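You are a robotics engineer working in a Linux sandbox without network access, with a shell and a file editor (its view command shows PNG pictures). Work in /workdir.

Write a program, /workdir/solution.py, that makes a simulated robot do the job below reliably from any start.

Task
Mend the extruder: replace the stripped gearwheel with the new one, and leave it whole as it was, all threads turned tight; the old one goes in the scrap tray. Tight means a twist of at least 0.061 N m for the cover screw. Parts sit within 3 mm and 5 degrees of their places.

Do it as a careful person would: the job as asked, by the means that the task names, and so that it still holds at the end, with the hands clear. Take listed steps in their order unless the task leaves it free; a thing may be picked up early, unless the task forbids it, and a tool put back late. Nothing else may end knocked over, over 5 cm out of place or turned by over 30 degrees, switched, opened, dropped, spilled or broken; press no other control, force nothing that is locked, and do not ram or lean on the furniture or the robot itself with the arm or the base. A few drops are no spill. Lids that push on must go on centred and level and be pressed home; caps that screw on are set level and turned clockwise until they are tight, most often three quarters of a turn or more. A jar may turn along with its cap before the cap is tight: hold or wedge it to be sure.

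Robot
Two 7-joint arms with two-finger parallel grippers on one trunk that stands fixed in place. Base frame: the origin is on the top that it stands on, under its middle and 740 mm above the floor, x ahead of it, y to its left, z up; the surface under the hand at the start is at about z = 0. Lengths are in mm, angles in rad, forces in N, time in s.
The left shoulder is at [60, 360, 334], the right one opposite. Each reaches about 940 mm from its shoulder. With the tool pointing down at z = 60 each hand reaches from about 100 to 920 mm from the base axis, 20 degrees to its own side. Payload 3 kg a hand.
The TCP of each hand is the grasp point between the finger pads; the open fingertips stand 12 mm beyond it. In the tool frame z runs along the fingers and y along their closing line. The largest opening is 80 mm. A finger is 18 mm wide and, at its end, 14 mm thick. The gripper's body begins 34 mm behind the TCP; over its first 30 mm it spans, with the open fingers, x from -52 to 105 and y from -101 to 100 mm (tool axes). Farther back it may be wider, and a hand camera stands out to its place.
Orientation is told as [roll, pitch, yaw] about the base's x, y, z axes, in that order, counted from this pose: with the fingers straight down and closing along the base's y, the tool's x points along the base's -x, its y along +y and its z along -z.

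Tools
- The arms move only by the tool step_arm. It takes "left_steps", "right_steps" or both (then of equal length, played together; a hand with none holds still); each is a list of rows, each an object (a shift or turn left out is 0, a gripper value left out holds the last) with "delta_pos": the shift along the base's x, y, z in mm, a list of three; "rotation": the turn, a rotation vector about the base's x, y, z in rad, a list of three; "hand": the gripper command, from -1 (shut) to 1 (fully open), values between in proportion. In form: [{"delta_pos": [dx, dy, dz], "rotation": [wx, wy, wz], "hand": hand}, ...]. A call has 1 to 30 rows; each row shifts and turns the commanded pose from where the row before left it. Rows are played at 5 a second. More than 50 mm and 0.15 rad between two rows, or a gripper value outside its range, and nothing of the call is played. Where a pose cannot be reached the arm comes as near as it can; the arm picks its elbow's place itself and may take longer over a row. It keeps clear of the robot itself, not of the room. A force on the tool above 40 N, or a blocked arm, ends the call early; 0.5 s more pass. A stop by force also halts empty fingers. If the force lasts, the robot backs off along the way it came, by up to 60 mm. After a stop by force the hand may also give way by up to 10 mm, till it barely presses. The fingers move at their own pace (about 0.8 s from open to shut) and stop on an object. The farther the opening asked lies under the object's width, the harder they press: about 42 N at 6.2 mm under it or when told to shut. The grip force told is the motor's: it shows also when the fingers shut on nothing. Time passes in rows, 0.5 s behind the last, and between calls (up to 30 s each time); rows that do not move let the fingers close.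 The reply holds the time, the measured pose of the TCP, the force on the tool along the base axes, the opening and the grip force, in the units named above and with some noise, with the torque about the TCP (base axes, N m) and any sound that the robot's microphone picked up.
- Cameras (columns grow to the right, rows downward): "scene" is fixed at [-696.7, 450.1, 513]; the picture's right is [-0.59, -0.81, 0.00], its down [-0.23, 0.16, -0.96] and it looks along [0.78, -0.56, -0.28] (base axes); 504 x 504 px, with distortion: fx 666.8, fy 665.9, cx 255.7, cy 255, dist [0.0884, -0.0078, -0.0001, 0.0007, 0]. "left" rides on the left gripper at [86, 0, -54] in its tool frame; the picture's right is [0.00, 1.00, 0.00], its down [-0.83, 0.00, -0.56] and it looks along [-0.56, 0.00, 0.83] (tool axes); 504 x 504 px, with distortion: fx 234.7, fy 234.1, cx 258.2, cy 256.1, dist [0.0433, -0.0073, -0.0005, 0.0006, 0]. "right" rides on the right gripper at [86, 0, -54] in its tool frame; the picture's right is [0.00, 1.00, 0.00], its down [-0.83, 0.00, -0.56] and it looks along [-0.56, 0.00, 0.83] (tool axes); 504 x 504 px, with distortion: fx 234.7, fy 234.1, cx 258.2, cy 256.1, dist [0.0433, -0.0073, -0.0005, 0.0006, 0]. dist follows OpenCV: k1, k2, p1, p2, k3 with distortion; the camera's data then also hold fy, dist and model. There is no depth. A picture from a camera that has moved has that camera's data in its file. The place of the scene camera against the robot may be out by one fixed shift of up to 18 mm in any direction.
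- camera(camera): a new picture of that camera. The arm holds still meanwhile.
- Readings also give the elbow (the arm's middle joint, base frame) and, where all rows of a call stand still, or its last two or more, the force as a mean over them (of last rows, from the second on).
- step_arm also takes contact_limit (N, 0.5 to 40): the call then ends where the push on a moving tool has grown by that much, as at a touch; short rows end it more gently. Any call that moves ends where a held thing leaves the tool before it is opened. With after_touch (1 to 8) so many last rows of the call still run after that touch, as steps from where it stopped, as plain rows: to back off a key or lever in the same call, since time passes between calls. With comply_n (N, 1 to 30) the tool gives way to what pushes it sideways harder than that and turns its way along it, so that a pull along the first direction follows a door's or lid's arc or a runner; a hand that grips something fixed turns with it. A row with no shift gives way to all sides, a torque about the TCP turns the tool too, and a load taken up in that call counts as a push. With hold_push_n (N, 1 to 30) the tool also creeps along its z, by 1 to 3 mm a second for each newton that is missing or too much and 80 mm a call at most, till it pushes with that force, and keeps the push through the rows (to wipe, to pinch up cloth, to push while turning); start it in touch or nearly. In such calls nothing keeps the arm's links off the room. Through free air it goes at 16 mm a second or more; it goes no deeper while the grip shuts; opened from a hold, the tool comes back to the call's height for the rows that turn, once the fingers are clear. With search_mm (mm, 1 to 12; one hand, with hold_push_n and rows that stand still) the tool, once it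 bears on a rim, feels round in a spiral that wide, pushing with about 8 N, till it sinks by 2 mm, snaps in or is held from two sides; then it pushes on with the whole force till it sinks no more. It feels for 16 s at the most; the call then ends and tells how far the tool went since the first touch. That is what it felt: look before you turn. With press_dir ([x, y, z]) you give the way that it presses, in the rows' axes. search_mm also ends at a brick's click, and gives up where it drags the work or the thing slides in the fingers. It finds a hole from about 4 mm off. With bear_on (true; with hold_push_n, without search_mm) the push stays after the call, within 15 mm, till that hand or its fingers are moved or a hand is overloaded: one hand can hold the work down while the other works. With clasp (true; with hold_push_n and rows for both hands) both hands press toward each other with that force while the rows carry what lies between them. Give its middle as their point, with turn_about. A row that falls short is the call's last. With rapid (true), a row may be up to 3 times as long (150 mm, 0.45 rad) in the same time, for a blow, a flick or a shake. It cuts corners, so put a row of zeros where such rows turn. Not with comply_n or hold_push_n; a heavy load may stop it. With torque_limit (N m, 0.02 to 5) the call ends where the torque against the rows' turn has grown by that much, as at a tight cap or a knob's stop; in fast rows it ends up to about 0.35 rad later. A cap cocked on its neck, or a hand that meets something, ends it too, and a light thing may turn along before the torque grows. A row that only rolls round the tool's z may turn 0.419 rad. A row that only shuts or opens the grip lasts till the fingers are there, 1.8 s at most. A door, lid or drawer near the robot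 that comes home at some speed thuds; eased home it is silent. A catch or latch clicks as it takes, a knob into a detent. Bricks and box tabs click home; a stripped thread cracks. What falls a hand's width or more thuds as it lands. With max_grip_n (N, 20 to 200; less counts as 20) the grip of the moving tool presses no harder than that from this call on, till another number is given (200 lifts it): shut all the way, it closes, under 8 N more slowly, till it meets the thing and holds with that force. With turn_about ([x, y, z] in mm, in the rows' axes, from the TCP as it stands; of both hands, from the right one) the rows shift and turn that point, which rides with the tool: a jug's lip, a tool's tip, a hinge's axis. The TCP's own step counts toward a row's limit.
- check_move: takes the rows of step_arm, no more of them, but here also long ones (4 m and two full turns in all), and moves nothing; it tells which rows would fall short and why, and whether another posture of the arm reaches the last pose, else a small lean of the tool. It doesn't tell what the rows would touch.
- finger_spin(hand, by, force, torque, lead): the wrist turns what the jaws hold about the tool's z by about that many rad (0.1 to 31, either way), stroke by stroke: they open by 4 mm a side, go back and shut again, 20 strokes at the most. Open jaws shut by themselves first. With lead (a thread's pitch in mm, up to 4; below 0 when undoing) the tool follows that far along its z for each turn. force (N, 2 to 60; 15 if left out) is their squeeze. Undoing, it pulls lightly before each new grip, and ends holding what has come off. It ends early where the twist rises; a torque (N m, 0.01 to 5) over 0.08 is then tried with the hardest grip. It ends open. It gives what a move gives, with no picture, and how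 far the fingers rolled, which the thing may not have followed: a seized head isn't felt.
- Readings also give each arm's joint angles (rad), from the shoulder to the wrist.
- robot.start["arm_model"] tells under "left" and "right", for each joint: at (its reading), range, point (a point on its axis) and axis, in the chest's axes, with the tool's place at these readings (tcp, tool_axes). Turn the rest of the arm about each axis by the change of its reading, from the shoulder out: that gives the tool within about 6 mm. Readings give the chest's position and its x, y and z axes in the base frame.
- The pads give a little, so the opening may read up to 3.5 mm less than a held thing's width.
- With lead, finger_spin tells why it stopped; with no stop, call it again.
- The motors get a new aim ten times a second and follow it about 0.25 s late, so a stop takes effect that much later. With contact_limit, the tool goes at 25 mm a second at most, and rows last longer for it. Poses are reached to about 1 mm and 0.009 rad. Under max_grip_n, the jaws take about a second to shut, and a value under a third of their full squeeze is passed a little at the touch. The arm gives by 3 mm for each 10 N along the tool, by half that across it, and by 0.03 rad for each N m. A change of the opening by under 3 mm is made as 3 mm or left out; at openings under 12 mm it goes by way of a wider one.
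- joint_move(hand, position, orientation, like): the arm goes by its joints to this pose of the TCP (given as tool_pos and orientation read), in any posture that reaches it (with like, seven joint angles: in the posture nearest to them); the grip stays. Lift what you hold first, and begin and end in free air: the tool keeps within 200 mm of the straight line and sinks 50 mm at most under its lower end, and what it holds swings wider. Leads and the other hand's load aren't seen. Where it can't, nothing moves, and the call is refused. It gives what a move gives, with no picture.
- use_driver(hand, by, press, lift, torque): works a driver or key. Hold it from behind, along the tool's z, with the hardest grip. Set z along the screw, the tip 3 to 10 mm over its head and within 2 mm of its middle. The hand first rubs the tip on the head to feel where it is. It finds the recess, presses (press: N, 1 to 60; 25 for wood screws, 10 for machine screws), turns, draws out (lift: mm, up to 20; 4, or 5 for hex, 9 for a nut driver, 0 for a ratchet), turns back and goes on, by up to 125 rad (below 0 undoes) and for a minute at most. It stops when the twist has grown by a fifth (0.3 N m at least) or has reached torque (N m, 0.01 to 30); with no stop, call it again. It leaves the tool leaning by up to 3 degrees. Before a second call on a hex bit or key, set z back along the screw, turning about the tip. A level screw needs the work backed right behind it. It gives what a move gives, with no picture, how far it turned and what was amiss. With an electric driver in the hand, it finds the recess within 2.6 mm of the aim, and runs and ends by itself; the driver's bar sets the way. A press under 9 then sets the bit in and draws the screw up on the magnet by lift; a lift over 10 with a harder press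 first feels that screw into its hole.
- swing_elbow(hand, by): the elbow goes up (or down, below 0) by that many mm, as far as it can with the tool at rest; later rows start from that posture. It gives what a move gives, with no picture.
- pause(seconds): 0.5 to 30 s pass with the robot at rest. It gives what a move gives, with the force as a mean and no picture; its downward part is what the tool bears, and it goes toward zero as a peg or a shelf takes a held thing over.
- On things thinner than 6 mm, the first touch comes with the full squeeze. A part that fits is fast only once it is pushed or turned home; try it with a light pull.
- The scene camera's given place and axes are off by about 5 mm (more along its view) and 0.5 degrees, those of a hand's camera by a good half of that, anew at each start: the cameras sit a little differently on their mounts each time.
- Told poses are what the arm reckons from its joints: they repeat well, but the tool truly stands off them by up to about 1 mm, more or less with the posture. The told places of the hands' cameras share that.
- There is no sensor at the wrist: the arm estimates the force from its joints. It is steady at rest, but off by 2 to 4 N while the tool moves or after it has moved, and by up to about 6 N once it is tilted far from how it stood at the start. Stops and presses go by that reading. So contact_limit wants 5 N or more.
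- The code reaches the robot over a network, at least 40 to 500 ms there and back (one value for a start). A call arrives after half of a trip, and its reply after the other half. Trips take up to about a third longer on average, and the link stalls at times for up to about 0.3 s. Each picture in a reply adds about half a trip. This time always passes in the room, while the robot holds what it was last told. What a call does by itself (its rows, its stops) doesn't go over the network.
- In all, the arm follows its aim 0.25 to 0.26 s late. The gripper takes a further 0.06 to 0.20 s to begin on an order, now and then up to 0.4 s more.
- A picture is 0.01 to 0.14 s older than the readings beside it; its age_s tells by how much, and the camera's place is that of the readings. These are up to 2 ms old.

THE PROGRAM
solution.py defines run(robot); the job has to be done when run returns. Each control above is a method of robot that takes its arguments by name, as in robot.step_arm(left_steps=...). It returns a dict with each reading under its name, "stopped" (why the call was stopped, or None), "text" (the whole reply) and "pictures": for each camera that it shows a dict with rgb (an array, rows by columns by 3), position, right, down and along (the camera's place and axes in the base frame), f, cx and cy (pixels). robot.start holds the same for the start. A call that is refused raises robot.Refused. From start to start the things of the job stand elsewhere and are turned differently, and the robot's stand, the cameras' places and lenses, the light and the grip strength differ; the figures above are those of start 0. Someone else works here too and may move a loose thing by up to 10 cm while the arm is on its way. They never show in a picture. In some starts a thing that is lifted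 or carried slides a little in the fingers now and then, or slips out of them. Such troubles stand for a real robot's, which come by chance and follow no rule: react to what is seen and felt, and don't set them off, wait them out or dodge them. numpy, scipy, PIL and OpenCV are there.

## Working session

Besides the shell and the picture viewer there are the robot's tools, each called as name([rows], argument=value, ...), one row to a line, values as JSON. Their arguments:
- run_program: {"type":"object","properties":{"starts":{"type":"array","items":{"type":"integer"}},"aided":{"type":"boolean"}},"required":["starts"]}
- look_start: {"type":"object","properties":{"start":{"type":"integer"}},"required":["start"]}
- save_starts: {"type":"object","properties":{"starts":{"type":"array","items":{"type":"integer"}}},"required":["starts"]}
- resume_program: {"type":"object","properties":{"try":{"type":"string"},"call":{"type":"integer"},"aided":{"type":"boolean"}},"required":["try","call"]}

Start 0 reads:
t: 0.0
left_tool_pos: [531.1, -50.3, 357.9]
left_orientation: [0.002, 0.0, 0.002]
left_contact_force: [0.0, 0.0, 0.0]
left_torque: [0.0, 0.0, 0.0]
left_gripper_width: 80.1
left_grasp_force: 0.1
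left_joint angles: [0.653, 0.218, 0.072, 1.716, -0.017, 1.208, 0.73]
left_elbow: [175.0, 265.0, 625.0]
right_tool_pos: [441.6, -506.0, 330.0]
right_orientation: [0.0, 0.0, 0.0]
right_contact_force: [0.0, 0.0, 0.0]
right_torque: [0.0, 0.0, 0.0]
right_gripper_width: 80.1
right_grasp_force: 0.1
right_joint angles: [-0.368, -0.421, 0.002, 2.512, 0.0, 1.052, -0.368]
right_elbow: [10.0, -341.0, 655.8]
chest position: [0.0, 0.0, 333.8]
chest axes: [[1.0, 0.0004, 0.0], [-0.0004, 1.0, 0.0], [0.0, 0.0, 1.0]]
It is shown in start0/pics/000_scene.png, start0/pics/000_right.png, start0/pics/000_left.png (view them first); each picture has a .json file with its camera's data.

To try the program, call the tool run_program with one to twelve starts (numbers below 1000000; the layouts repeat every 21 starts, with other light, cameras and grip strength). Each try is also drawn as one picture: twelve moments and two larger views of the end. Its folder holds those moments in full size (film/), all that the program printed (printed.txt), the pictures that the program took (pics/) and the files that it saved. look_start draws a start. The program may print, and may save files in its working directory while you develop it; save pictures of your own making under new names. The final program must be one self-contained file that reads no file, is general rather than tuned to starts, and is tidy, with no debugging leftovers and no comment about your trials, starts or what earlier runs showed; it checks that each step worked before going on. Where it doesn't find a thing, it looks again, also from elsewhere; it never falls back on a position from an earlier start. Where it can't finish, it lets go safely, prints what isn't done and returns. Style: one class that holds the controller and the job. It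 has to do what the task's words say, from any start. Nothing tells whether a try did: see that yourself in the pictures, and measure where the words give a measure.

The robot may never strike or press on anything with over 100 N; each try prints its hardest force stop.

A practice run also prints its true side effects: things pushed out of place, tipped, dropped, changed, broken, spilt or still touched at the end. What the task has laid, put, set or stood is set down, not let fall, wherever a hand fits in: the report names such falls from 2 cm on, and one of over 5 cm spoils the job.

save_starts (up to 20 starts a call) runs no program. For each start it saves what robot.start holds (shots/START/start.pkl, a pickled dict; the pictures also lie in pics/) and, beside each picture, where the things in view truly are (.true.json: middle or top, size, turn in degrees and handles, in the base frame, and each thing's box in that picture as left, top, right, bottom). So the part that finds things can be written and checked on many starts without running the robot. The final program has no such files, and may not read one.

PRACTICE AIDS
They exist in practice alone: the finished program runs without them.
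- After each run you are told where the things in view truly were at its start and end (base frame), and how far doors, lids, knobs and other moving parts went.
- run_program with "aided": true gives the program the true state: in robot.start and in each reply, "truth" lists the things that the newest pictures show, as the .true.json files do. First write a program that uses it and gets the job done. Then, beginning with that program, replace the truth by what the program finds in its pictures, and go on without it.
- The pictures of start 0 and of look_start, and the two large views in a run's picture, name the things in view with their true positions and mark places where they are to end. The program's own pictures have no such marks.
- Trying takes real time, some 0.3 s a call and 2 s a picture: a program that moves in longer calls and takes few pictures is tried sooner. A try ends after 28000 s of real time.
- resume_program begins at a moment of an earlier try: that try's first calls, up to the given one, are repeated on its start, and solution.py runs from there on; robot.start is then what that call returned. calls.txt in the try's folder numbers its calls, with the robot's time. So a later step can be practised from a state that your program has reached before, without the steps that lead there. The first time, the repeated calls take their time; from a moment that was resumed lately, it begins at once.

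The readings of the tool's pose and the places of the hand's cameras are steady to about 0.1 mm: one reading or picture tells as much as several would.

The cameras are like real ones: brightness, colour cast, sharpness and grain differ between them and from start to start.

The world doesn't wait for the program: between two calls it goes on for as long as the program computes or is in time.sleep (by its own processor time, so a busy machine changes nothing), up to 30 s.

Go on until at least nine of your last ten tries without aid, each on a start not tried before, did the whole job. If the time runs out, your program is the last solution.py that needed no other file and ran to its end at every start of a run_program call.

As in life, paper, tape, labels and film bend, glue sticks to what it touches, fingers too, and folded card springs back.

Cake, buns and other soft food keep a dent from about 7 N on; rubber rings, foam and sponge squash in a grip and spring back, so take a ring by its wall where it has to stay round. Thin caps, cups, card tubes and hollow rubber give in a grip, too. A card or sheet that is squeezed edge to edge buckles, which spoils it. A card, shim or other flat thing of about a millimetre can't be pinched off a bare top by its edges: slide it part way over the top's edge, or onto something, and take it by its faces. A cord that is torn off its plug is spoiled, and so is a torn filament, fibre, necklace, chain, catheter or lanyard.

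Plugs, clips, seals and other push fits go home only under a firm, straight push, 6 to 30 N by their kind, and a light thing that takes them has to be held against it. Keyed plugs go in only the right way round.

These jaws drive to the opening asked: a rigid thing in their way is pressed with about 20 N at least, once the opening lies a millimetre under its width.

```bash
cd /workdir; ls -laR . | head -50; cat start0/pics/*.json; nproc; free -g; python3 -c "import cv2, scipy, numpy; print(cv2.__version__, scipy.__version__, numpy.__version__)"; pip list 2>/dev/null
```

```text
.:
total 16
drwxr-xr-x  4 agent agent 4096 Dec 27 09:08 .
drwxr-xr-x 22 root  root  4096 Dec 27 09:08 ..
drwxr-xr-x  2 agent agent 4096 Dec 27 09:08 pics
drwxr-xr-x  3 agent agent 4096 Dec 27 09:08 start0

./pics:
total 8
drwxr-xr-x 2 agent agent 4096 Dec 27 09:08 .
drwxr-xr-x 4 agent agent 4096 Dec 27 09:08 ..

./start0:
total 12
drwxr-xr-x 3 agent agent 4096 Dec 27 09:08 .
drwxr-xr-x 4 agent agent 4096 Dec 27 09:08 ..
drwxr-xr-x 2 agent agent 4096 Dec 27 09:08 pics

./start0/pics:
total 1080
drwxr-xr-x 2 agent agent   4096 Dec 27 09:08 .
drwxr-xr-x 3 agent agent   4096 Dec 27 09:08 ..
-rw-r--r-- 1 agent agent    272 Jan  1  1970 000_left.json
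-rw-r--r-- 1 agent agent 318176 Jan  1  1970 000_left.png
-rw-r--r-- 1 agent agent    272 Jan  1  1970 000_right.json
-rw-r--r-- 1 agent agent 359177 Jan  1  1970 000_right.png
-rw-r--r-- 1 agent agent    275 Jan  1  1970 000_scene.json
-rw-r--r-- 1 agent agent 403488 Jan  1  1970 000_scene.png
{"position": [444.9, -50.5, 411.9], "right": [-0.0008, 1.0, 0.0018], "down": [0.8262, -0.0004, 0.5634], "along": [0.5634, 0.0019, -0.8262], "f": 234.7, "cx": 258.2, "cy": 256.1, "fy": 234.1, "dist": [0.0433, -0.0073, -0.0005, 0.0006, 0], "model": "radial", "age_s": 0.042}{"position": [354.9, -505.6, 385.1], "right": [-0.0004, 1.0, 0.0005], "down": [0.8265, 0.0001, 0.5629], "along": [0.5629, 0.0008, -0.8265], "f": 234.7, "cx": 258.2, "cy": 256.1, "fy": 234.1, "dist": [0.0433, -0.0073, -0.0005, 0.0006, 0], "model": "radial", "age_s": 0.016}{"position": [-696.7, 450.1, 513.0], "right": [-0.5852, -0.8109, 0.0], "down": [-0.2259, 0.163, -0.9604], "along": [0.7788, -0.5621, -0.2786], "f": 666.8, "cx": 255.7, "cy": 255.0, "fy": 665.9, "dist": [0.0884, -0.0078, -0.0001, 0.0007, 0], "model": "radial", "age_s": 0.046}2
               total        used        free      shared  buff/cache   available
Mem:               3           0           3           0           0           3
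Swap:              0           0           0
4.12.0 1.16.1 2.3.5
```

View /workdir/start0/pics/000_scene.png

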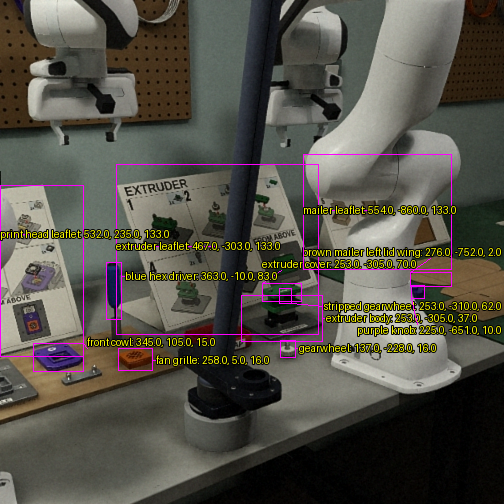

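View /workdir/start0/pics/000_right.png

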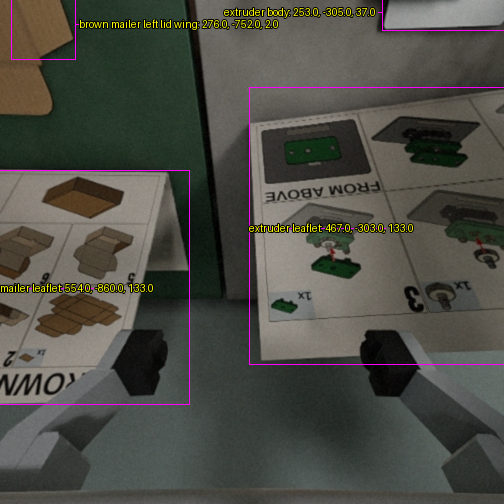

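View /workdir/start0/pics/000_left.png

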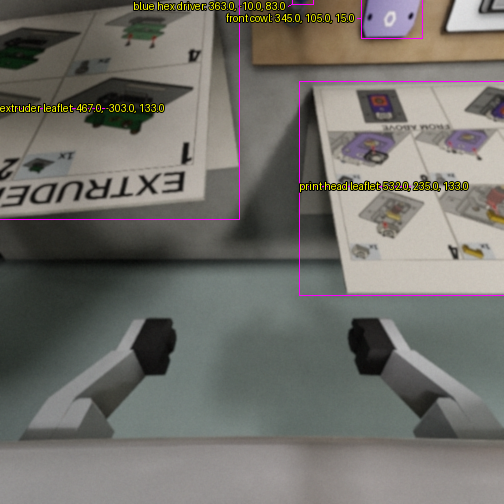

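save_starts(starts=[0,1,2,3,4,5,6,7,8,9,10,11,12,13,14,15,16,17,18,19])

```text
shots/0: start.pkl, pics/000_scene.true.json, pics/000_right.true.json, pics/000_left.true.json
shots/1: start.pkl, pics/000_scene.true.json, pics/000_right.true.json, pics/000_left.true.json
shots/2: start.pkl, pics/000_scene.true.json, pics/000_right.true.json, pics/000_left.true.json
shots/3: start.pkl, pics/000_scene.true.json, pics/000_right.true.json, pics/000_left.true.json
shots/4: start.pkl, pics/000_scene.true.json, pics/000_right.true.json, pics/000_left.true.json
shots/5: start.pkl, pics/000_scene.true.json, pics/000_right.true.json, pics/000_left.true.json
shots/6: start.pkl, pics/000_scene.true.json, pics/000_right.true.json, pics/000_left.true.json
shots/7: start.pkl, pics/000_scene.true.json, pics/000_right.true.json, pics/000_left.true.json
shots/8: start.pkl, pics/000_scene.true.json, pics/000_right.true.json, pics/000_left.true.json
shots/9: start.pkl, pics/000_scene.true.json, pics/000_right.true.json, pics/000_left.true.json
shots/10: start.pkl, pics/000_scene.true.json, pics/000_right.true.json, pics/000_left.true.json
shots/11: start.pkl, pics/000_scene.true.json, pics/000_right.true.json, pics/000_left.true.json
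shots/12: start.pkl, pics/000_scene.true.json, pics/000_right.true.json, pics/000_left.true.json
shots/13: start.pkl, pics/000_scene.true.json, pics/000_right.true.json, pics/000_left.true.json
shots/14: start.pkl, pics/000_scene.true.json, pics/000_right.true.json, pics/000_left.true.json
shots/15: start.pkl, pics/000_scene.true.json, pics/000_right.true.json, pics/000_left.true.json
shots/16: start.pkl, pics/000_scene.true.json, pics/000_right.true.json, pics/000_left.true.json
shots/17: start.pkl, pics/000_scene.true.json, pics/000_right.true.json, pics/000_left.true.json
shots/18: start.pkl, pics/000_scene.true.json, pics/000_right.true.json, pics/000_left.true.json
shots/19: start.pkl, pics/000_scene.true.json, pics/000_right.true.json, pics/000_left.true.json
```

look_start(start=1)

```text
t: 0.0
left_tool_pos: [639.1, -12.0, 255.8]
left_orientation: [0.0, 0.0, 0.0]
left_contact_force: [0.0, 0.0, 0.0]
left_torque: [0.0, 0.0, 0.0]
left_gripper_width: 80.1
left_grasp_force: 0.1
left_joint angles: [0.513, 0.499, 0.072, 1.567, -0.038, 1.077, 0.593]
left_elbow: [251.9, 244.8, 572.1]
right_tool_pos: [327.7, -430.2, 342.8]
right_orientation: [-0.002, -0.002, 0.0]
right_contact_force: [0.0, 0.0, 0.0]
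right_torque: [0.0, 0.0, 0.0]
right_gripper_width: 80.1
right_grasp_force: 0.1
right_joint angles: [0.037, -0.953, -0.255, 2.805, -0.216, 1.279, -0.051]
right_elbow: [-150.0, -389.1, 581.9]
chest position: [0.0, -0.0, 334.0]
chest axes: [[1.0, 0.0004, 0.0], [-0.0004, 1.0, 0.0], [0.0, 0.0, 1.0]]
pictures: runs/002_start1/pics/000_scene.png, runs/002_start1/pics/000_right.png, runs/002_start1/pics/000_left.png
```

```bash
cd /workdir; for c in scene right left; do echo == $c; cat shots/0/pics/000_$c.true.json; echo; done; python3 -c "
import pickle
d=pickle.load(open('shots/0/start.pkl','rb'))
for k,v in d.items():
    if k=='pictures':
        for c,p in v.items(): print(c,{a:(b if a!='rgb' else b.shape) for a,b in p.items()})
    else: print(k,':',v)
"
```

```text
== scene
{"time_s": 0.0, "things": [{"name": "gearwheel", "centre": [137.0, -228.0, 16.0], "size": [26.0, 26.0, 31.0], "yaw": -177.0, "tilt": 0, "foot_top_z": [0.0, 31.0], "box": [280, 340, 295, 357]}, {"name": "extruder cover", "centre": [253.0, -305.0, 70.0], "size": [70.0, 40.0, 16.0], "yaw": -90.0, "tilt": 0, "foot_top_z": [63.0, 78.0], "box": [262, 283, 301, 301]}, {"name": "stripped gearwheel", "centre": [253.0, -310.0, 62.0], "size": [26.0, 26.0, 31.0], "yaw": -90.0, "tilt": 0, "foot_top_z": [46.0, 77.0], "box": [279, 288, 291, 303]}, {"name": "blue hex driver", "centre": [363.0, -10.0, 83.0], "size": [25.0, 25.0, 142.0], "yaw": -90.0, "tilt": 0, "foot_top_z": [12.0, 154.0], "box": [106, 262, 121, 319]}, {"name": "extruder leaflet", "centre": [467.0, -303.0, 133.0], "size": [420.0, 193.0, 265.0], "yaw": -84.0, "tilt": 0, "foot_top_z": [0.0, 265.0], "box": [116, 164, 318, 334]}, {"name": "print head leaflet", "centre": [532.0, 235.0, 133.0], "size": [420.0, 193.0, 265.0], "yaw": -90.0, "tilt": 0, "foot_top_z":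 [0.0, 265.0], "box": [0, 185, 83, 356]}, {"name": "extruder body", "centre": [253.0, -305.0, 37.0], "size": [130.0, 100.0, 73.0], "yaw": -90.0, "tilt": 0, "foot_top_z": [0.0, 73.0], "box": [241, 295, 322, 341]}, {"name": "purple knob", "centre": [225.0, -651.0, 10.0], "size": [44.0, 46.0, 20.0], "yaw": -75.0, "tilt": 0, "foot_top_z": [0.0, 20.0], "box": [411, 285, 424, 298]}, {"name": "front cowl", "centre": [345.0, 105.0, 15.0], "size": [60.0, 87.0, 12.0], "yaw": -90.0, "tilt": 0, "foot_top_z": [9.0, 21.0], "box": [33, 343, 83, 371]}, {"name": "fan grille", "centre": [258.0, 5.0, 16.0], "size": [42.0, 42.0, 13.0], "yaw": -90.0, "tilt": 0, "foot_top_z": [9.0, 22.0], "box": [118, 348, 152, 370]}, {"name": "brown mailer left lid wing", "centre": [276.0, -752.0, 2.0], "handles": [[289.0, -732.0, 2.0]], "moves": "turns", "axis": [1.0, 0.0, 0.0], "pivot": [273.0, -773.0, 2.0], "now": 0.0, "shut_open": [90.0, 0.0], "box": [410, 272, 451, 286]}, {"name": "mailer leaflet", "centre": [554.0, -860.0, 133.0], "size": [420.0, 193.0, 265.0], "yaw": -90.0, "tilt": 0, "foot_top_z": [0.0, 265.0], "box": [303, 154, 451, 269]}]}
== right
{"time_s": 0.0, "things": [{"name": "gearwheel", "centre": [137.0, -228.0, 16.0], "size": [26.0, 26.0, 31.0], "yaw": -177.0, "tilt": 0, "foot_top_z": [0.0, 31.0]}, {"name": "extruder cover", "centre": [253.0, -305.0, 70.0], "size": [70.0, 40.0, 16.0], "yaw": -90.0, "tilt": 0, "foot_top_z": [63.0, 78.0]}, {"name": "stripped gearwheel", "centre": [253.0, -310.0, 62.0], "size": [26.0, 26.0, 31.0], "yaw": -90.0, "tilt": 0, "foot_top_z": [46.0, 77.0]}, {"name": "blue hex driver", "centre": [363.0, -10.0, 83.0], "size": [25.0, 25.0, 142.0], "yaw": -90.0, "tilt": 0, "foot_top_z": [12.0, 154.0]}, {"name": "extruder leaflet", "centre": [467.0, -303.0, 133.0], "size":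 [420.0, 193.0, 265.0], "yaw": -84.0, "tilt": 0, "foot_top_z": [0.0, 265.0], "box": [249, 87, 521, 364]}, {"name": "print head leaflet", "centre": [532.0, 235.0, 133.0], "size": [420.0, 193.0, 265.0], "yaw": -90.0, "tilt": 0, "foot_top_z": [0.0, 265.0]}, {"name": "extruder body", "centre": [253.0, -305.0, 37.0], "size": [130.0, 100.0, 73.0], "yaw": -90.0, "tilt": 0, "foot_top_z": [0.0, 73.0], "box": [382, -9, 516, 30]}, {"name": "purple knob", "centre": [225.0, -651.0, 10.0], "size": [44.0, 46.0, 20.0], "yaw": -75.0, "tilt": 0, "foot_top_z": [0.0, 20.0]}, {"name": "front cowl", "centre": [345.0, 105.0, 15.0], "size": [60.0, 87.0, 12.0], "yaw": -90.0, "tilt": 0, "foot_top_z": [9.0, 21.0]}, {"name": "fan grille", "centre": [258.0, 5.0, 16.0], "size": [42.0, 42.0, 13.0], "yaw": -90.0, "tilt": 0, "foot_top_z": [9.0, 22.0]}, {"name": "brown mailer left lid wing", "centre": [276.0, -752.0, 2.0], "handles": [[289.0, -732.0, 2.0]], "moves": "turns", "axis": [1.0, 0.0, 0.0], "pivot": [273.0, -773.0, 2.0], "now": 0.0, "shut_open": [90.0, 0.0], "box": [11, -8, 75, 59]}, {"name": "mailer leaflet", "centre": [554.0, -860.0, 133.0], "size": [420.0, 193.0, 265.0], "yaw": -90.0, "tilt": 0, "foot_top_z": [0.0, 265.0], "box": [-3, 170, 189, 404]}]}
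== left
{"time_s": 0.0, "things": [{"name": "gearwheel", "centre": [137.0, -228.0, 16.0], "size": [26.0, 26.0, 31.0], "yaw": -177.0, "tilt": 0, "foot_top_z": [0.0, 31.0]}, {"name": "extruder cover", "centre": [253.0, -305.0, 70.0], "size": [70.0, 40.0, 16.0], "yaw": -90.0, "tilt": 0, "foot_top_z": [63.0, 78.0]}, {"name": "stripped gearwheel", "centre": [253.0, -310.0, 62.0], "size": [26.0, 26.0, 31.0], "yaw": -90.0, "tilt": 0, "foot_top_z": [46.0, 77.0]}, {"name": "blue hex driver", "centre": [363.0, -10.0, 83.0], "size": [25.0, 25.0, 142.0], "yaw": -90.0, "tilt": 0, "foot_top_z": [12.0, 154.0], "box": [292, -4, 313, 4]}, {"name": "extruder leaflet", "centre": [467.0, -303.0, 133.0], "size": [420.0, 193.0, 265.0], "yaw": -84.0, "tilt": 0, "foot_top_z": [0.0, 265.0], "box": [-6, -8, 239, 219]}, {"name": "print head leaflet", "centre": [532.0, 235.0, 133.0], "size": [420.0, 193.0, 265.0], "yaw": -90.0, "tilt": 0, "foot_top_z": [0.0, 265.0], "box": [299, 81, 522, 295]}, {"name": "extruder body", "centre": [253.0, -305.0, 37.0], "size": [130.0, 100.0, 73.0], "yaw": -90.0, "tilt": 0, "foot_top_z": [0.0, 73.0]}, {"name": "purple knob", "centre": [225.0, -651.0, 10.0], "size": [44.0, 46.0, 20.0], "yaw": -75.0, "tilt": 0, "foot_top_z": [0.0, 20.0]}, {"name": "front cowl", "centre": [345.0, 105.0, 15.0], "size": [60.0, 87.0, 12.0], "yaw": -90.0, "tilt": 0, "foot_top_z": [9.0, 21.0], "box": [361, -6, 422, 38]}, {"name": "fan grille", "centre": [258.0, 5.0, 16.0], "size": [42.0, 42.0, 13.0], "yaw": -90.0, "tilt": 0, "foot_top_z": [9.0, 22.0]}, {"name": "brown mailer left lid wing", "centre": [276.0, -752.0, 2.0], "handles": [[289.0, -732.0, 2.0]], "moves": "turns", "axis": [1.0, 0.0, 0.0], "pivot": [273.0, -773.0, 2.0], "now": 0.0, "shut_open": [90.0, 0.0]}, {"name": "mailer leaflet",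 "centre": [554.0, -860.0, 133.0], "size": [420.0, 193.0, 265.0], "yaw": -90.0, "tilt": 0, "foot_top_z": [0.0, 265.0]}]}
stopped : None
text : t: 0.0
left_tool_pos: [531.1, -50.3, 357.9]
left_orientation: [0.002, 0.0, 0.002]
left_contact_force: [0.0, 0.0, 0.0]
left_torque: [0.0, 0.0, 0.0]
left_gripper_width: 80.1
left_grasp_force: 0.1
left_joint angles: [0.653, 0.218, 0.072, 1.716, -0.017, 1.208, 0.73]
left_elbow: [175.0, 265.0, 625.0]
right_tool_pos: [441.6, -506.0, 330.0]
right_orientation: [0.0, 0.0, 0.0]
right_contact_force: [0.0, 0.0, 0.0]
right_torque: [0.0, 0.0, 0.0]
right_gripper_width: 80.1
right_grasp_force: 0.1
right_joint angles: [-0.368, -0.421, 0.002, 2.512, 0.0, 1.052, -0.368]
right_elbow: [10.0, -341.0, 655.8]
chest position: [0.0, 0.0, 333.8]
chest axes: [[1.0, 0.0004, 0.0], [-0.0004, 1.0, 0.0], [0.0, 0.0, 1.0]]
t : 0.0
left_tool_pos : [531.1, -50.3, 357.9]
left_orientation : [0.002, 0.0, 0.002]
left_contact_force : [0.0, 0.0, 0.0]
left_torque : [0.0, 0.0, 0.0]
left_gripper_width : 80.1
left_grasp_force : 0.1
left_joint angles : [0.653, 0.218, 0.072, 1.716, -0.017, 1.208, 0.73]
left_elbow : [175.0, 265.0, 625.0]
right_tool_pos : [441.6, -506.0, 330.0]
right_orientation : [0.0, 0.0, 0.0]
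right_contact_force : [0.0, 0.0, 0.0]
right_torque : [0.0, 0.0, 0.0]
right_gripper_width : 80.1
right_grasp_force : 0.1
right_joint angles : [-0.368, -0.421, 0.002, 2.512, 0.0, 1.052, -0.368]
right_elbow : [10.0, -341.0, 655.8]
chest position : [0.0, 0.0, 333.8]
chest axes : [[1.0, 0.0004, 0.0], [-0.0004, 1.0, 0.0], [0.0, 0.0, 1.0]]
scene {'position': array([-696.7,  450.1,  513. ]), 'right': array([-0.5852, -0.8109,  0.    ]), 'down': array([-0.2259,  0.163 , -0.9604]), 'along': array([ 0.7788, -0.5621, -0.2786]), 'f': 666.8, 'cx': 255.7, 'cy': 255.0, 'fy': 665.9, 'dist': array([ 0.0884, -0.0078, -0.0001,  0.0007,  0.    ]), 'model': 'radial', 'age_s': 0.046, 'rgb': (504, 504, 3)}
right {'position': array([ 354.9, -505.6,  385.1]), 'right': array([-4.e-04,  1.e+00,  5.e-04]), 'down': array([8.265e-01, 1.000e-04, 5.629e-01]), 'along': array([ 5.629e-01,  8.000e-04, -8.265e-01]), 'f': 234.7, 'cx': 258.2, 'cy': 256.1, 'fy': 234.1, 'dist': array([ 0.0433, -0.0073, -0.0005,  0.0006,  0.    ]), 'model': 'radial', 'age_s': 0.016, 'rgb': (504, 504, 3)}
left {'position': array([444.9, -50.5, 411.9]), 'right': array([-8.0e-04,  1.0e+00,  1.8e-03]), 'down': array([ 8.262e-01, -4.000e-04,  5.634e-01]), 'along': array([ 0.5634,  0.0019, -0.8262]), 'f': 234.7, 'cx': 258.2, 'cy': 256.1, 'fy': 234.1, 'dist': array([ 0.0433, -0.0073, -0.0005,  0.0006,  0.    ]), 'model': 'radial', 'age_s': 0.042, 'rgb': (504, 504, 3)}
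arm_model : {'left': {'at': [0.65258, 0.21904, 0.07138, 1.71653, -0.01763, 1.20707, 0.72902], 'range': [[-2.86234, 2.86234], [-1.72788, 1.72788], [-2.86234, 2.86234], [0.10472, 3.03687], [-2.86234, 2.86234], [-0.57596, 3.12414], [-3.64774, 2.07694]], 'point': [[60.0, 360.0, 0.0], [60.0, 360.0, 0.0], [114.6, 318.3, 308.5], [174.8, 264.9, 290.6], [465.5, 7.6, 230.9], [465.5, 7.6, 230.9], [531.2, -50.9, 123.9]], 'axis': [[0.0, 0.0, -1.0], [0.6072, 0.7946, 0.0], [-0.1726, 0.1319, -0.9761], [0.6609, 0.7503, -0.0155], [-0.6975, 0.6218, 0.3561], [0.6657, 0.7462, 0.0009], [-0.0003, -0.001, 1.0]], 'slides': [False, False, False, False, False, False, False], 'tcp': [531.2, -50.8, 23.9], 'tool_axes': [[-1.0, -0.0005, -0.0003], [-0.0005, 1.0, 0.001], [0.0003, 0.001, -1.0]]}, 'right': {'at': [-0.36774, -0.42115, 0.00105, 2.51101, 0.00052, 1.05191, -0.36757], 'range': [[-2.86234, 2.86234], [-1.72788, 1.72788], [-2.86234, 2.86234], [0.10472, 3.03687], [-2.86234, 2.86234], [-0.57596, 3.12414], [-3.64774, 2.07694]], 'point': [[60.0, -360.0, 0.0], [60.0, -360.0, 0.0], [-60.5, -313.6, 288.4], [9.8, -340.6, 322.2], [359.2, -474.8, 203.3], [359.2, -474.8, 203.3], [441.3, -506.4, 96.3]], 'axis': [[0.0, 0.0, 1.0], [0.3595, 0.9332, 0.0], [-0.3814, 0.1469, 0.9127], [0.3586, 0.9335, -0.0004], [0.8104, -0.3116, -0.4961], [0.3589, 0.9334, 0.0], [-0.0002, 0.0001, -1.0]], 'slides': [False, False, False, False, False, False, False], 'tcp': [441.3, -506.4, -3.7], 'tool_axes': [[-1.0, -0.0005, 0.0002], [-0.0005, 1.0, 0.0001], [-0.0002, 0.0001, -1.0]]}}
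```

View /workdir/runs/002_start1/pics/000_scene.png

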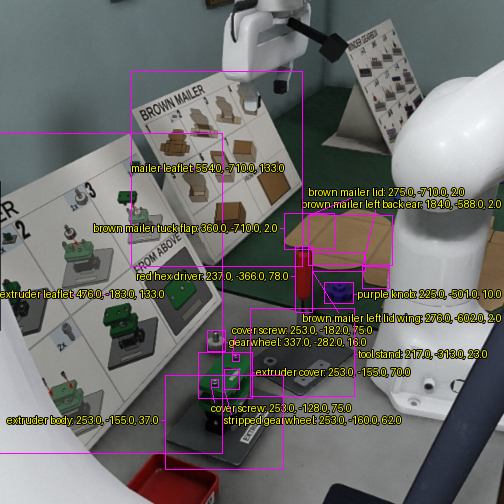

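```bash
cd /workdir; cat > tab.py <<'E'
import json,pickle,sys
import numpy as np
for s in map(int,sys.argv[1:]):
    d=pickle.load(open(f'shots/{s}/start.pkl','rb'))
    seen={}
    for c in ['scene','right','left']:
        for t in json.load(open(f'shots/{s}/pics/000_{c}.true.json'))['things']:
            seen.setdefault((t['name'],tuple(t['centre'])),t)
    p=d['pictures']['scene']
    print('== start',s,'L',d['left_tool_pos'],'R',d['right_tool_pos'],'cam',p['position'],p['f'], 'chest',d['chest position'])
    for k,t in sorted(seen.items()):
        if 'mailer' in k[0] and 'leaflet' not in k[0]: continue
        print('    ',t['name'],t['centre'],t.get('size'),t.get('yaw'),t.get('foot_top_z'), {a:b for a,b in t.items() if a not in('name','centre','size','yaw','foot_top_z','box','tilt')} or '')
E
python3 tab.py $(seq 0 19)
```

```text
== start 0 L [531.1, -50.3, 357.9] R [441.6, -506.0, 330.0] cam [-696.7  450.1  513. ] 666.8 chest [0.0, 0.0, 333.8]
     blue hex driver [363.0, -10.0, 83.0] [25.0, 25.0, 142.0] -90.0 [12.0, 154.0] 
     extruder body [253.0, -305.0, 37.0] [130.0, 100.0, 73.0] -90.0 [0.0, 73.0] 
     extruder cover [253.0, -305.0, 70.0] [70.0, 40.0, 16.0] -90.0 [63.0, 78.0] 
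     extruder leaflet [467.0, -303.0, 133.0] [420.0, 193.0, 265.0] -84.0 [0.0, 265.0] 
     fan grille [258.0, 5.0, 16.0] [42.0, 42.0, 13.0] -90.0 [9.0, 22.0] 
     front cowl [345.0, 105.0, 15.0] [60.0, 87.0, 12.0] -90.0 [9.0, 21.0] 
     gearwheel [137.0, -228.0, 16.0] [26.0, 26.0, 31.0] -177.0 [0.0, 31.0] 
     mailer leaflet [554.0, -860.0, 133.0] [420.0, 193.0, 265.0] -90.0 [0.0, 265.0] 
     print head leaflet [532.0, 235.0, 133.0] [420.0, 193.0, 265.0] -90.0 [0.0, 265.0] 
     purple knob [225.0, -651.0, 10.0] [44.0, 46.0, 20.0] -75.0 [0.0, 20.0] 
     stripped gearwheel [253.0, -310.0, 62.0] [26.0, 26.0, 31.0] -90.0 [46.0, 77.0] 
== start 1 L [639.1, -12.0, 255.8] R [327.7, -430.2, 342.8] cam [-60.1 395.  585.1] 657.0 chest [0.0, -0.0, 334.0]
     cover screw [253.0, -182.0, 75.0] [8.0, 8.0, 15.0] -90.0 [68.0, 83.0] 
     cover screw [253.0, -128.0, 75.0] [8.0, 8.0, 15.0] -90.0 [68.0, 83.0] 
     extruder body [253.0, -155.0, 37.0] [130.0, 100.0, 73.0] -90.0 [0.0, 73.0] 
     extruder cover [253.0, -155.0, 70.0] [70.0, 40.0, 16.0] -90.0 [63.0, 78.0] 
     extruder leaflet [476.0, -183.0, 133.0] [420.0, 193.0, 265.0] -88.0 [0.0, 265.0] 
     gearwheel [337.0, -282.0, 16.0] [26.0, 26.0, 31.0] -37.0 [0.0, 31.0] 
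     mailer leaflet [554.0, -710.0, 133.0] [420.0, 193.0, 265.0] -90.0 [0.0, 265.0] 
     purple knob [225.0, -501.0, 10.0] [44.0, 46.0, 20.0] -75.0 [0.0, 20.0] 
     red hex driver [237.0, -366.0, 78.0] [25.0, 25.0, 142.0] -105.0 [7.0, 149.0] 
     stripped gearwheel [253.0, -160.0, 62.0] [26.0, 26.0, 31.0] -90.0 [46.0, 77.0] 
     tool stand [217.0, -313.0, 23.0] [130.0, 100.0, 46.0] -105.0 [0.0, 46.0] Traceback (most recent call last):
  File "/workdir/tab.py", line 8, in <module>
    seen.setdefault((t['name'],tuple(t['centre'])),t)
                                     ~^^^^^^^^^^
KeyError: 'centre'
```

```bash
cd /workdir; mkdir -p tmp; python3 -c "
import pickle,numpy as np,cv2
ims=[pickle.load(open(f'shots/{s}/start.pkl','rb'))['pictures']['scene']['rgb'] for s in range(20)]
for k in range(0,20,6):
    a=ims[k:k+6]
    while len(a)<6:a.append(np.zeros_like(a[0]))
    cv2.imwrite(f'tmp/sc{k}.png',np.vstack([np.hstack(a[:3]),np.hstack(a[3:])])[...,::-1])
"
```

```text
(no output)
```

View /workdir/tmp/sc0.png

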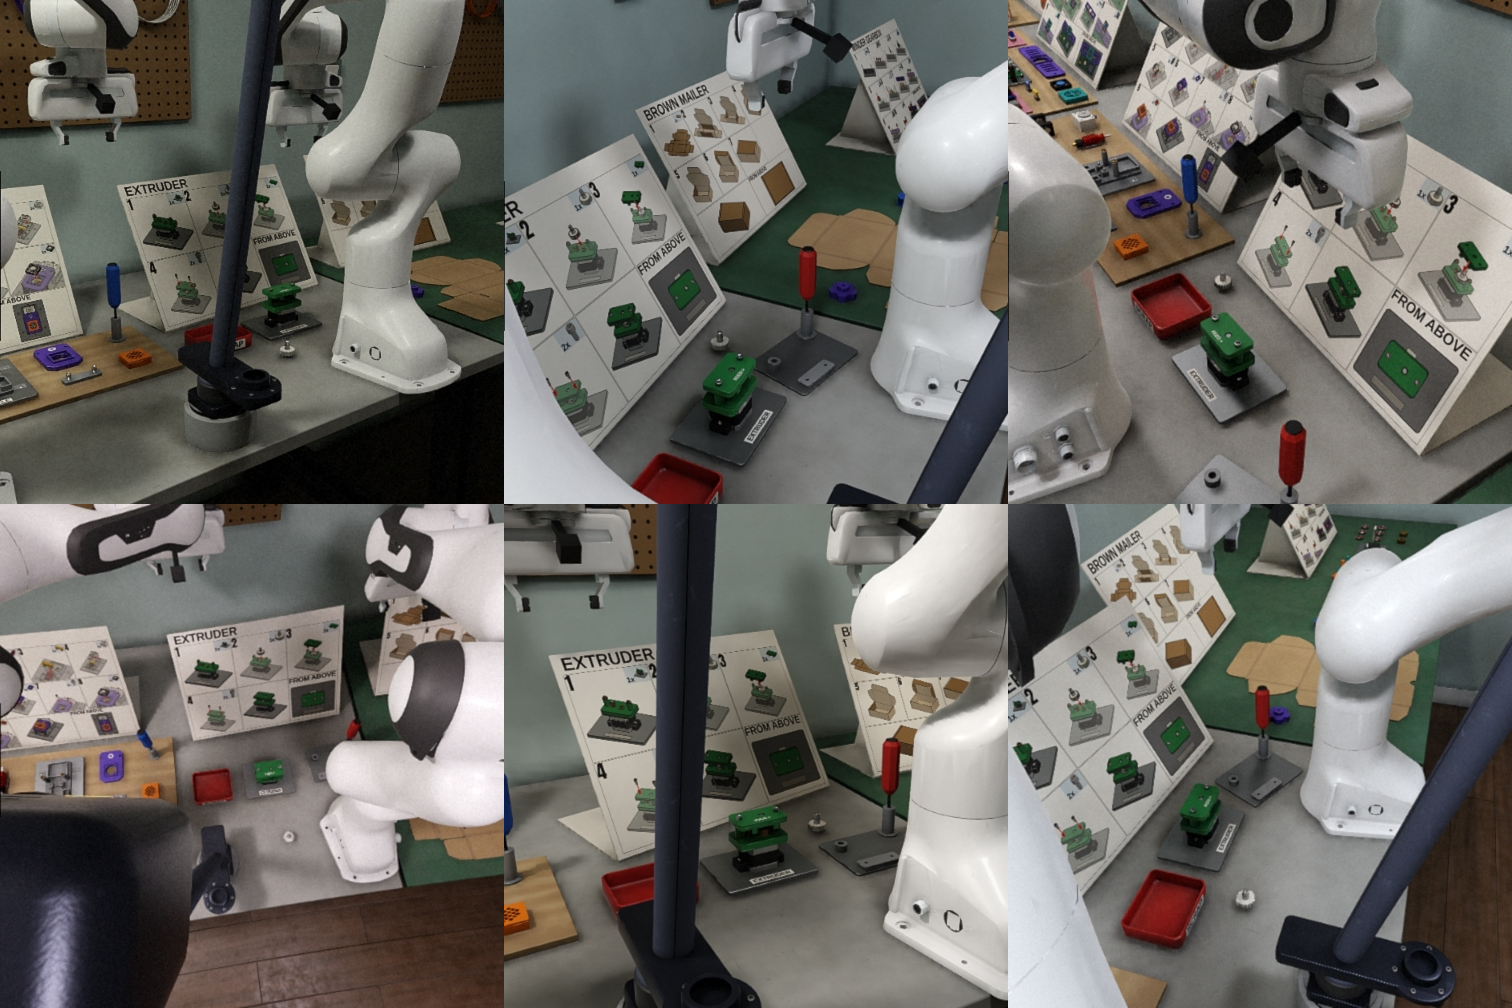

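```bash
cd /workdir; cat > tab.py <<'E'
import json,pickle,sys
import numpy as np
for s in map(int,sys.argv[1:]):
    d=pickle.load(open(f'shots/{s}/start.pkl','rb'))
    seen={}
    for c in ['scene','right','left']:
        for t in json.load(open(f'shots/{s}/pics/000_{c}.true.json'))['things']:
            seen.setdefault((t['name'],tuple(t.get('centre',t.get('top',())))),t)
    p=d['pictures']['scene']
    print('== start',s,'L',d['left_tool_pos'],'R',d['right_tool_pos'],'cam',p['position'],p['f'])
    for k,t in sorted(seen.items()):
        if not any(w in k[0] for w in ['extruder','gear','red hex','stand','scrap','screw','blue hex','tray']): continue
        if k[0] in('extruder cover',): continue
        print('    ',t['name'],k[1],t.get('size') if s<3 else '',t.get('yaw'), {a:b for a,b in t.items() if a not in('name','centre','size','yaw','foot_top_z','box','tilt')} or '')
E
python3 tab.py $(seq 0 19)
```

```text
== start 0 L [531.1, -50.3, 357.9] R [441.6, -506.0, 330.0] cam [-696.7  450.1  513. ] 666.8
     blue hex driver (363.0, -10.0, 83.0) [25.0, 25.0, 142.0] -90.0 
     extruder body (253.0, -305.0, 37.0) [130.0, 100.0, 73.0] -90.0 
     extruder leaflet (467.0, -303.0, 133.0) [420.0, 193.0, 265.0] -84.0 
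     gearwheel (137.0, -228.0, 16.0) [26.0, 26.0, 31.0] -177.0 
     stripped gearwheel (253.0, -310.0, 62.0) [26.0, 26.0, 31.0] -90.0 
== start 1 L [639.1, -12.0, 255.8] R [327.7, -430.2, 342.8] cam [-60.1 395.  585.1] 657.0
     cover screw (253.0, -182.0, 75.0) [8.0, 8.0, 15.0] -90.0 
     cover screw (253.0, -128.0, 75.0) [8.0, 8.0, 15.0] -90.0 
     extruder body (253.0, -155.0, 37.0) [130.0, 100.0, 73.0] -90.0 
     extruder leaflet (476.0, -183.0, 133.0) [420.0, 193.0, 265.0] -88.0 
     gearwheel (337.0, -282.0, 16.0) [26.0, 26.0, 31.0] -37.0 
     red hex driver (237.0, -366.0, 78.0) [25.0, 25.0, 142.0] -105.0 
     stripped gearwheel (253.0, -160.0, 62.0) [26.0, 26.0, 31.0] -90.0 
     tool stand (217.0, -313.0, 23.0) [130.0, 100.0, 46.0] -105.0 
== start 2 L [588.8, -75.3, 338.0] R [337.3, -463.1, 280.9] cam [ -32.5 -937.3  659.3] 666.8
     blue hex driver (363.0, -110.0, 83.0) [25.0, 25.0, 142.0] -90.0 
     cover screw (253.0, -432.0, 75.0) [8.0, 8.0, 15.0] -90.0 
     cover screw (253.0, -378.0, 75.0) [8.0, 8.0, 15.0] -90.0 
     extruder body (253.0, -405.0, 37.0) [130.0, 100.0, 73.0] -90.0 
     extruder leaflet (475.0, -424.0, 133.0) [420.0, 193.0, 265.0] -92.0 
     gearwheel (339.0, -247.0, 16.0) [26.0, 26.0, 31.0] 176.0 
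     red hex driver (204.0, -612.0, 78.0) [25.0, 25.0, 142.0] -70.0 
     scrap (248.0, -255.0, 4.0) [94.0, 79.0] -90.0 {'top': [248.0, -255.0, 4.0]}
     scrap tray (248.0, -255.0, 13.0) [100.0, 85.0, 26.0] -90.0 
     stripped gearwheel (253.0, -410.0, 62.0) [26.0, 26.0, 31.0] -90.0 
     tool stand (157.0, -580.0, 23.0) [130.0, 100.0, 46.0] -70.0 
== start 3 L [591.5, -14.9, 355.8] R [457.4, -492.1, 313.7] cam [-129.4  -70.5 1026.7] 396.4
     blue hex driver (313.0, 140.0, 83.0)  -90.0 
     extruder leaflet (450.0, -171.0, 133.0)  -87.0 
     gearwheel (39.0, -180.0, 16.0)  84.0 
     red hex driver (265.0, -379.0, 78.0)  -85.0 
     scrap (198.0, -5.0, 4.0)  -90.0 {'top': [198.0, -5.0, 4.0]}
     tool stand (227.0, -336.0, 23.0)  -85.0 
== start 4 L [484.9, -27.9, 338.4] R [425.0, -520.2, 344.5] cam [-409.7  127.8  417.3] 627.6
     blue hex driver (363.0, 90.0, 83.0)  -90.0 
     cover screw (253.0, -232.0, 75.0)  -90.0 
     cover screw (253.0, -178.0, 75.0)  -90.0 
     extruder leaflet (499.0, -224.0, 133.0)  -76.0 
     gearwheel (314.0, -334.0, 16.0)  3.0 
     red hex driver (256.0, -420.0, 78.0)  -90.0 
     scrap (248.0, -55.0, 4.0)  -90.0 {'top': [248.0, -55.0, 4.0]}
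     scrap tray (248.0, -55.0, 13.0)  -90.0 
     stripped gearwheel (253.0, -210.0, 62.0)  -90.0 
     tool stand (223.0, -374.0, 23.0)  -90.0 
== start 5 L [561.4, -80.2, 294.7] R [293.5, -442.5, 358.1] cam [-17.5 364.4 675.6] 579.2
     cover screw (253.0, -232.0, 75.0)  -90.0 
     cover screw (253.0, -178.0, 75.0)  -90.0 
     extruder body (253.0, -205.0, 37.0)  -90.0 
     extruder leaflet (443.0, -240.0, 133.0)  -97.0 
     gearwheel (149.0, -101.0, 16.0)  83.0 
     red hex driver (220.0, -423.0, 78.0)  -115.0 
     scrap (248.0, -55.0, 4.0)  -90.0 {'top': [248.0, -55.0, 4.0]}
     scrap tray (248.0, -55.0, 13.0)  -90.0 
     stripped gearwheel (253.0, -210.0, 62.0)  -90.0 
     tool stand (210.0, -368.0, 23.0)  -115.0 
== start 6 L [485.1, -3.4, 286.7] R [336.3, -414.1, 318.8] cam [-181.5  223.2  649.7] 666.8
     blue hex driver (363.0, 90.0, 83.0)  -90.0 
     cover screw (253.0, -232.0, 75.0)  -90.0 
     cover screw (253.0, -178.0, 75.0)  -90.0 
     extruder body (253.0, -205.0, 37.0)  -90.0 
     extruder leaflet (478.0, -230.0, 133.0)  -84.0 
     gearwheel (318.0, -357.0, 16.0)  18.0 
     red hex driver (270.0, -441.0, 78.0)  -88.0 
     scrap (248.0, -55.0, 4.0)  -90.0 {'top': [248.0, -55.0, 4.0]}
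     scrap tray (248.0, -55.0, 13.0)  -90.0 
     stripped gearwheel (253.0, -210.0, 62.0)  -90.0 
     tool stand (235.0, -396.0, 23.0)  -88.0 
== start 7 L [574.4, -73.2, 312.9] R [364.2, -468.3, 326.8] cam [-243.8  425.3  376.1] 521.3
     cover screw (253.0, -182.0, 75.0)  -90.0 
     cover screw (253.0, -128.0, 75.0)  -90.0 
     extruder body (253.0, -155.0, 37.0)  -90.0 
     extruder leaflet (490.0, -153.0, 133.0)  -91.0 
     gearwheel (141.0, -220.0, 16.0)  -106.0 
     red hex driver (319.0, -387.0, 78.0)  -88.0 
     scrap (248.0, -5.0, 4.0)  -90.0 {'top': [248.0, -5.0, 4.0]}
     stripped gearwheel (253.0, -160.0, 62.0)  -90.0 
     tool stand (285.0, -342.0, 23.0)  -88.0 
== start 8 L [557.0, -58.4, 250.9] R [459.7, -489.1, 302.7] cam [-114.9  392.6  382.4] 623.5
     cover screw (253.0, -232.0, 75.0)  -90.0 
     cover screw (253.0, -178.0, 75.0)  -90.0 
     extruder body (253.0, -205.0, 37.0)  -90.0 
     extruder leaflet (471.0, -216.0, 133.0)  -89.0 
     gearwheel (319.0, -366.0, 16.0)  -69.0 
     red hex driver (247.0, -417.0, 78.0)  -77.0 
     scrap (248.0, -55.0, 4.0)  -90.0 {'top': [248.0, -55.0, 4.0]}
     scrap tray (248.0, -55.0, 13.0)  -90.0 
     stripped gearwheel (253.0, -210.0, 62.0)  -90.0 
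     tool stand (204.0, -380.0, 23.0)  -77.0 
== start 9 L [554.8, -73.4, 339.9] R [415.5, -432.1, 338.8] cam [-48.7 -90.6 917.6] 666.8
     blue hex driver (313.0, 140.0, 83.0)  -90.0 
     cover screw (203.0, -182.0, 75.0)  -90.0 
     cover screw (203.0, -128.0, 75.0)  -90.0 
     extruder leaflet (421.0, -198.0, 133.0)  -90.0 
     gearwheel (282.0, -164.0, 16.0)  -180.0 
     red hex driver (229.0, -364.0, 78.0)  -85.0 
     scrap (198.0, -5.0, 4.0)  -90.0 {'top': [198.0, -5.0, 4.0]}
     stripped gearwheel (203.0, -160.0, 62.0)  -90.0 
     tool stand (192.0, -321.0, 23.0)  -85.0 
== start 10 L [557.9, -54.3, 348.5] R [400.6, -507.8, 347.6] cam [-258.2  522.5  978.5] 666.8
     blue hex driver (363.0, 90.0, 83.0)  -90.0 
     extruder leaflet (475.0, -227.0, 133.0)  -101.0 
     gearwheel (119.0, -107.0, 16.0)  -108.0 
     red hex driver (238.0, -429.0, 78.0)  -101.0 
     scrap (248.0, -55.0, 4.0)  -90.0 {'top': [248.0, -55.0, 4.0]}
     tool stand (214.0, -378.0, 23.0)  -101.0 
== start 11 L [579.8, -94.1, 253.9] R [397.6, -470.2, 316.8] cam [-92.8 -33.6 875.8] 220.7
     blue hex driver (363.0, 90.0, 83.0)  -90.0 
     extruder body (253.0, -205.0, 37.0)  -90.0 
     extruder leaflet (475.0, -199.0, 133.0)  -96.0 
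     gearwheel (279.0, -309.0, 16.0)  27.0 
     red hex driver (237.0, -438.0, 78.0)  -87.0 
     scrap (248.0, -55.0, 4.0)  -90.0 {'top': [248.0, -55.0, 4.0]}
     scrap tray (248.0, -55.0, 13.0)  -90.0 
     tool stand (201.0, -394.0, 23.0)  -87.0 
== start 12 L [570.8, -12.2, 330.9] R [388.8, -511.0, 267.6] cam [-30.2 313.  701.6] 597.0
     blue hex driver (363.0, 90.0, 83.0)  -90.0 
     cover screw (253.0, -232.0, 75.0)  -90.0 
     cover screw (253.0, -178.0, 75.0)  -90.0 
     extruder body (253.0, -205.0, 37.0)  -90.0 
     extruder leaflet (507.0, -207.0, 133.0)  -99.0 
     gearwheel (346.0, -366.0, 16.0)  -31.0 
     red hex driver (241.0, -405.0, 78.0)  -70.0 
     scrap (248.0, -55.0, 4.0)  -90.0 {'top': [248.0, -55.0, 4.0]}
     tool stand (194.0, -373.0, 23.0)  -70.0 
== start 13 L [580.4, -18.1, 350.2] R [365.4, -563.6, 312.2] cam [-162.3  429.9  314.6] 666.8
     blue hex driver (363.0, 90.0, 83.0)  -90.0 
     cover screw (253.0, -232.0, 75.0)  -90.0 
     cover screw (253.0, -178.0, 75.0)  -90.0 
     extruder leaflet (505.0, -207.0, 133.0)  -85.0 
     gearwheel (247.0, -417.0, 20.0)  91.0 
     red hex driver (301.0, -419.0, 78.0)  -93.0 
     scrap (248.0, -55.0, 4.0)  -90.0 {'top': [248.0, -55.0, 4.0]}
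     stripped gearwheel (253.0, -210.0, 62.0)  -90.0 
     tool stand (269.0, -372.0, 23.0)  -93.0 
== start 14 L [484.7, -15.1, 356.7] R [425.8, -519.4, 267.4] cam [-191.5  395.8  382.4] 641.5
     blue hex driver (363.0, 90.0, 83.0)  -90.0 
     cover screw (253.0, -232.0, 75.0)  -90.0 
     cover screw (253.0, -178.0, 75.0)  -90.0 
     extruder leaflet (499.0, -216.0, 133.0)  -101.0 
     gearwheel (283.0, -363.0, 20.0)  -114.0 
     red hex driver (248.0, -417.0, 78.0)  -109.0 
     scrap (248.0, -55.0, 4.0)  -90.0 {'top': [248.0, -55.0, 4.0]}
     scrap tray (248.0, -55.0, 13.0)  -90.0 
     stripped gearwheel (253.0, -210.0, 62.0)  -90.0 
     tool stand (231.0, -363.0, 23.0)  -109.0 
== start 15 L [540.3, -27.4, 271.4] R [436.6, -510.9, 257.9] cam [-119.1  145.1  772.6] 446.4
     blue hex driver (363.0, 90.0, 83.0)  -90.0 
     extruder body (253.0, -205.0, 37.0)  -90.0 
     extruder leaflet (502.0, -215.0, 133.0)  -91.0 
     gearwheel (223.0, -365.0, 20.0)  -156.0 
     red hex driver (268.0, -420.0, 78.0)  -80.0 
     scrap (248.0, -55.0, 4.0)  -90.0 {'top': [248.0, -55.0, 4.0]}
     scrap tray (248.0, -55.0, 13.0)  -90.0 
     tool stand (226.0, -381.0, 23.0)  -80.0 
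== start 16 L [548.7, -110.1, 341.7] R [394.7, -569.6, 325.1] cam [-89.8 243.2 628.5] 461.6
     blue hex driver (363.0, -10.0, 83.0)  -90.0 
     cover screw (253.0, -332.0, 75.0)  -90.0 
     cover screw (253.0, -278.0, 75.0)  -90.0 
     extruder body (253.0, -305.0, 37.0)  -90.0 
     extruder leaflet (503.0, -312.0, 133.0)  -102.0 
     gearwheel (251.0, -416.0, 16.0)  -156.0 
     red hex driver (183.0, -527.0, 78.0)  -97.0 
     scrap (248.0, -155.0, 4.0)  -90.0 {'top': [248.0, -155.0, 4.0]}
     tool stand (155.0, -477.0, 23.0)  -97.0 
== start 17 L [480.6, -65.2, 253.8] R [452.0, -472.1, 269.5] cam [-67.9 259.3 691.5] 479.9
     blue hex driver (363.0, 90.0, 83.0)  -90.0 
     cover screw (253.0, -232.0, 75.0)  -90.0 
     cover screw (253.0, -178.0, 75.0)  -90.0 
     extruder body (253.0, -205.0, 37.0)  -90.0 
     extruder leaflet (458.0, -232.0, 133.0)  -94.0 
     gearwheel (210.0, -315.0, 26.0)  -82.0 
     red hex driver (226.0, -426.0, 78.0)  -120.0 
     scrap (248.0, -55.0, 4.0)  -90.0 {'top': [248.0, -55.0, 4.0]}
     scrap tray (248.0, -55.0, 13.0)  -90.0 
     tool stand (220.0, -369.0, 23.0)  -120.0 
== start 18 L [588.9, -2.6, 355.1] R [434.6, -511.6, 275.6] cam [117.3 280.  823.8] 632.6
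     cover screw (253.0, -232.0, 75.0)  -90.0 
     cover screw (253.0, -178.0, 75.0)  -90.0 
     extruder body (253.0, -205.0, 37.0)  -90.0 
     extruder leaflet (497.0, -217.0, 133.0)  -100.0 
     gearwheel (306.0, -350.0, 16.0)  -165.0 
     red hex driver (224.0, -420.0, 78.0)  -91.0 
     stripped gearwheel (253.0, -210.0, 62.0)  -90.0 
     tool stand (191.0, -374.0, 23.0)  -91.0 
== start 19 L [551.1, -98.7, 274.5] R [359.9, -538.2, 293.8] cam [-161.1  125.9  677.5] 666.8
     blue hex driver (363.0, -10.0, 83.0)  -90.0 
     cover screw (253.0, -332.0, 75.0)  -90.0 
     cover screw (253.0, -278.0, 75.0)  -90.0 
     extruder body (253.0, -305.0, 37.0)  -90.0 
     extruder leaflet (474.0, -306.0, 133.0)  -88.0 
     gearwheel (315.0, -410.0, 16.0)  -10.0 
     red hex driver (204.0, -519.0, 78.0)  -104.0 
     scrap (248.0, -155.0, 4.0)  -90.0 {'top': [248.0, -155.0, 4.0]}
     stripped gearwheel (253.0, -310.0, 62.0)  -90.0 
     tool stand (183.0, -466.0, 23.0)  -104.0 
```

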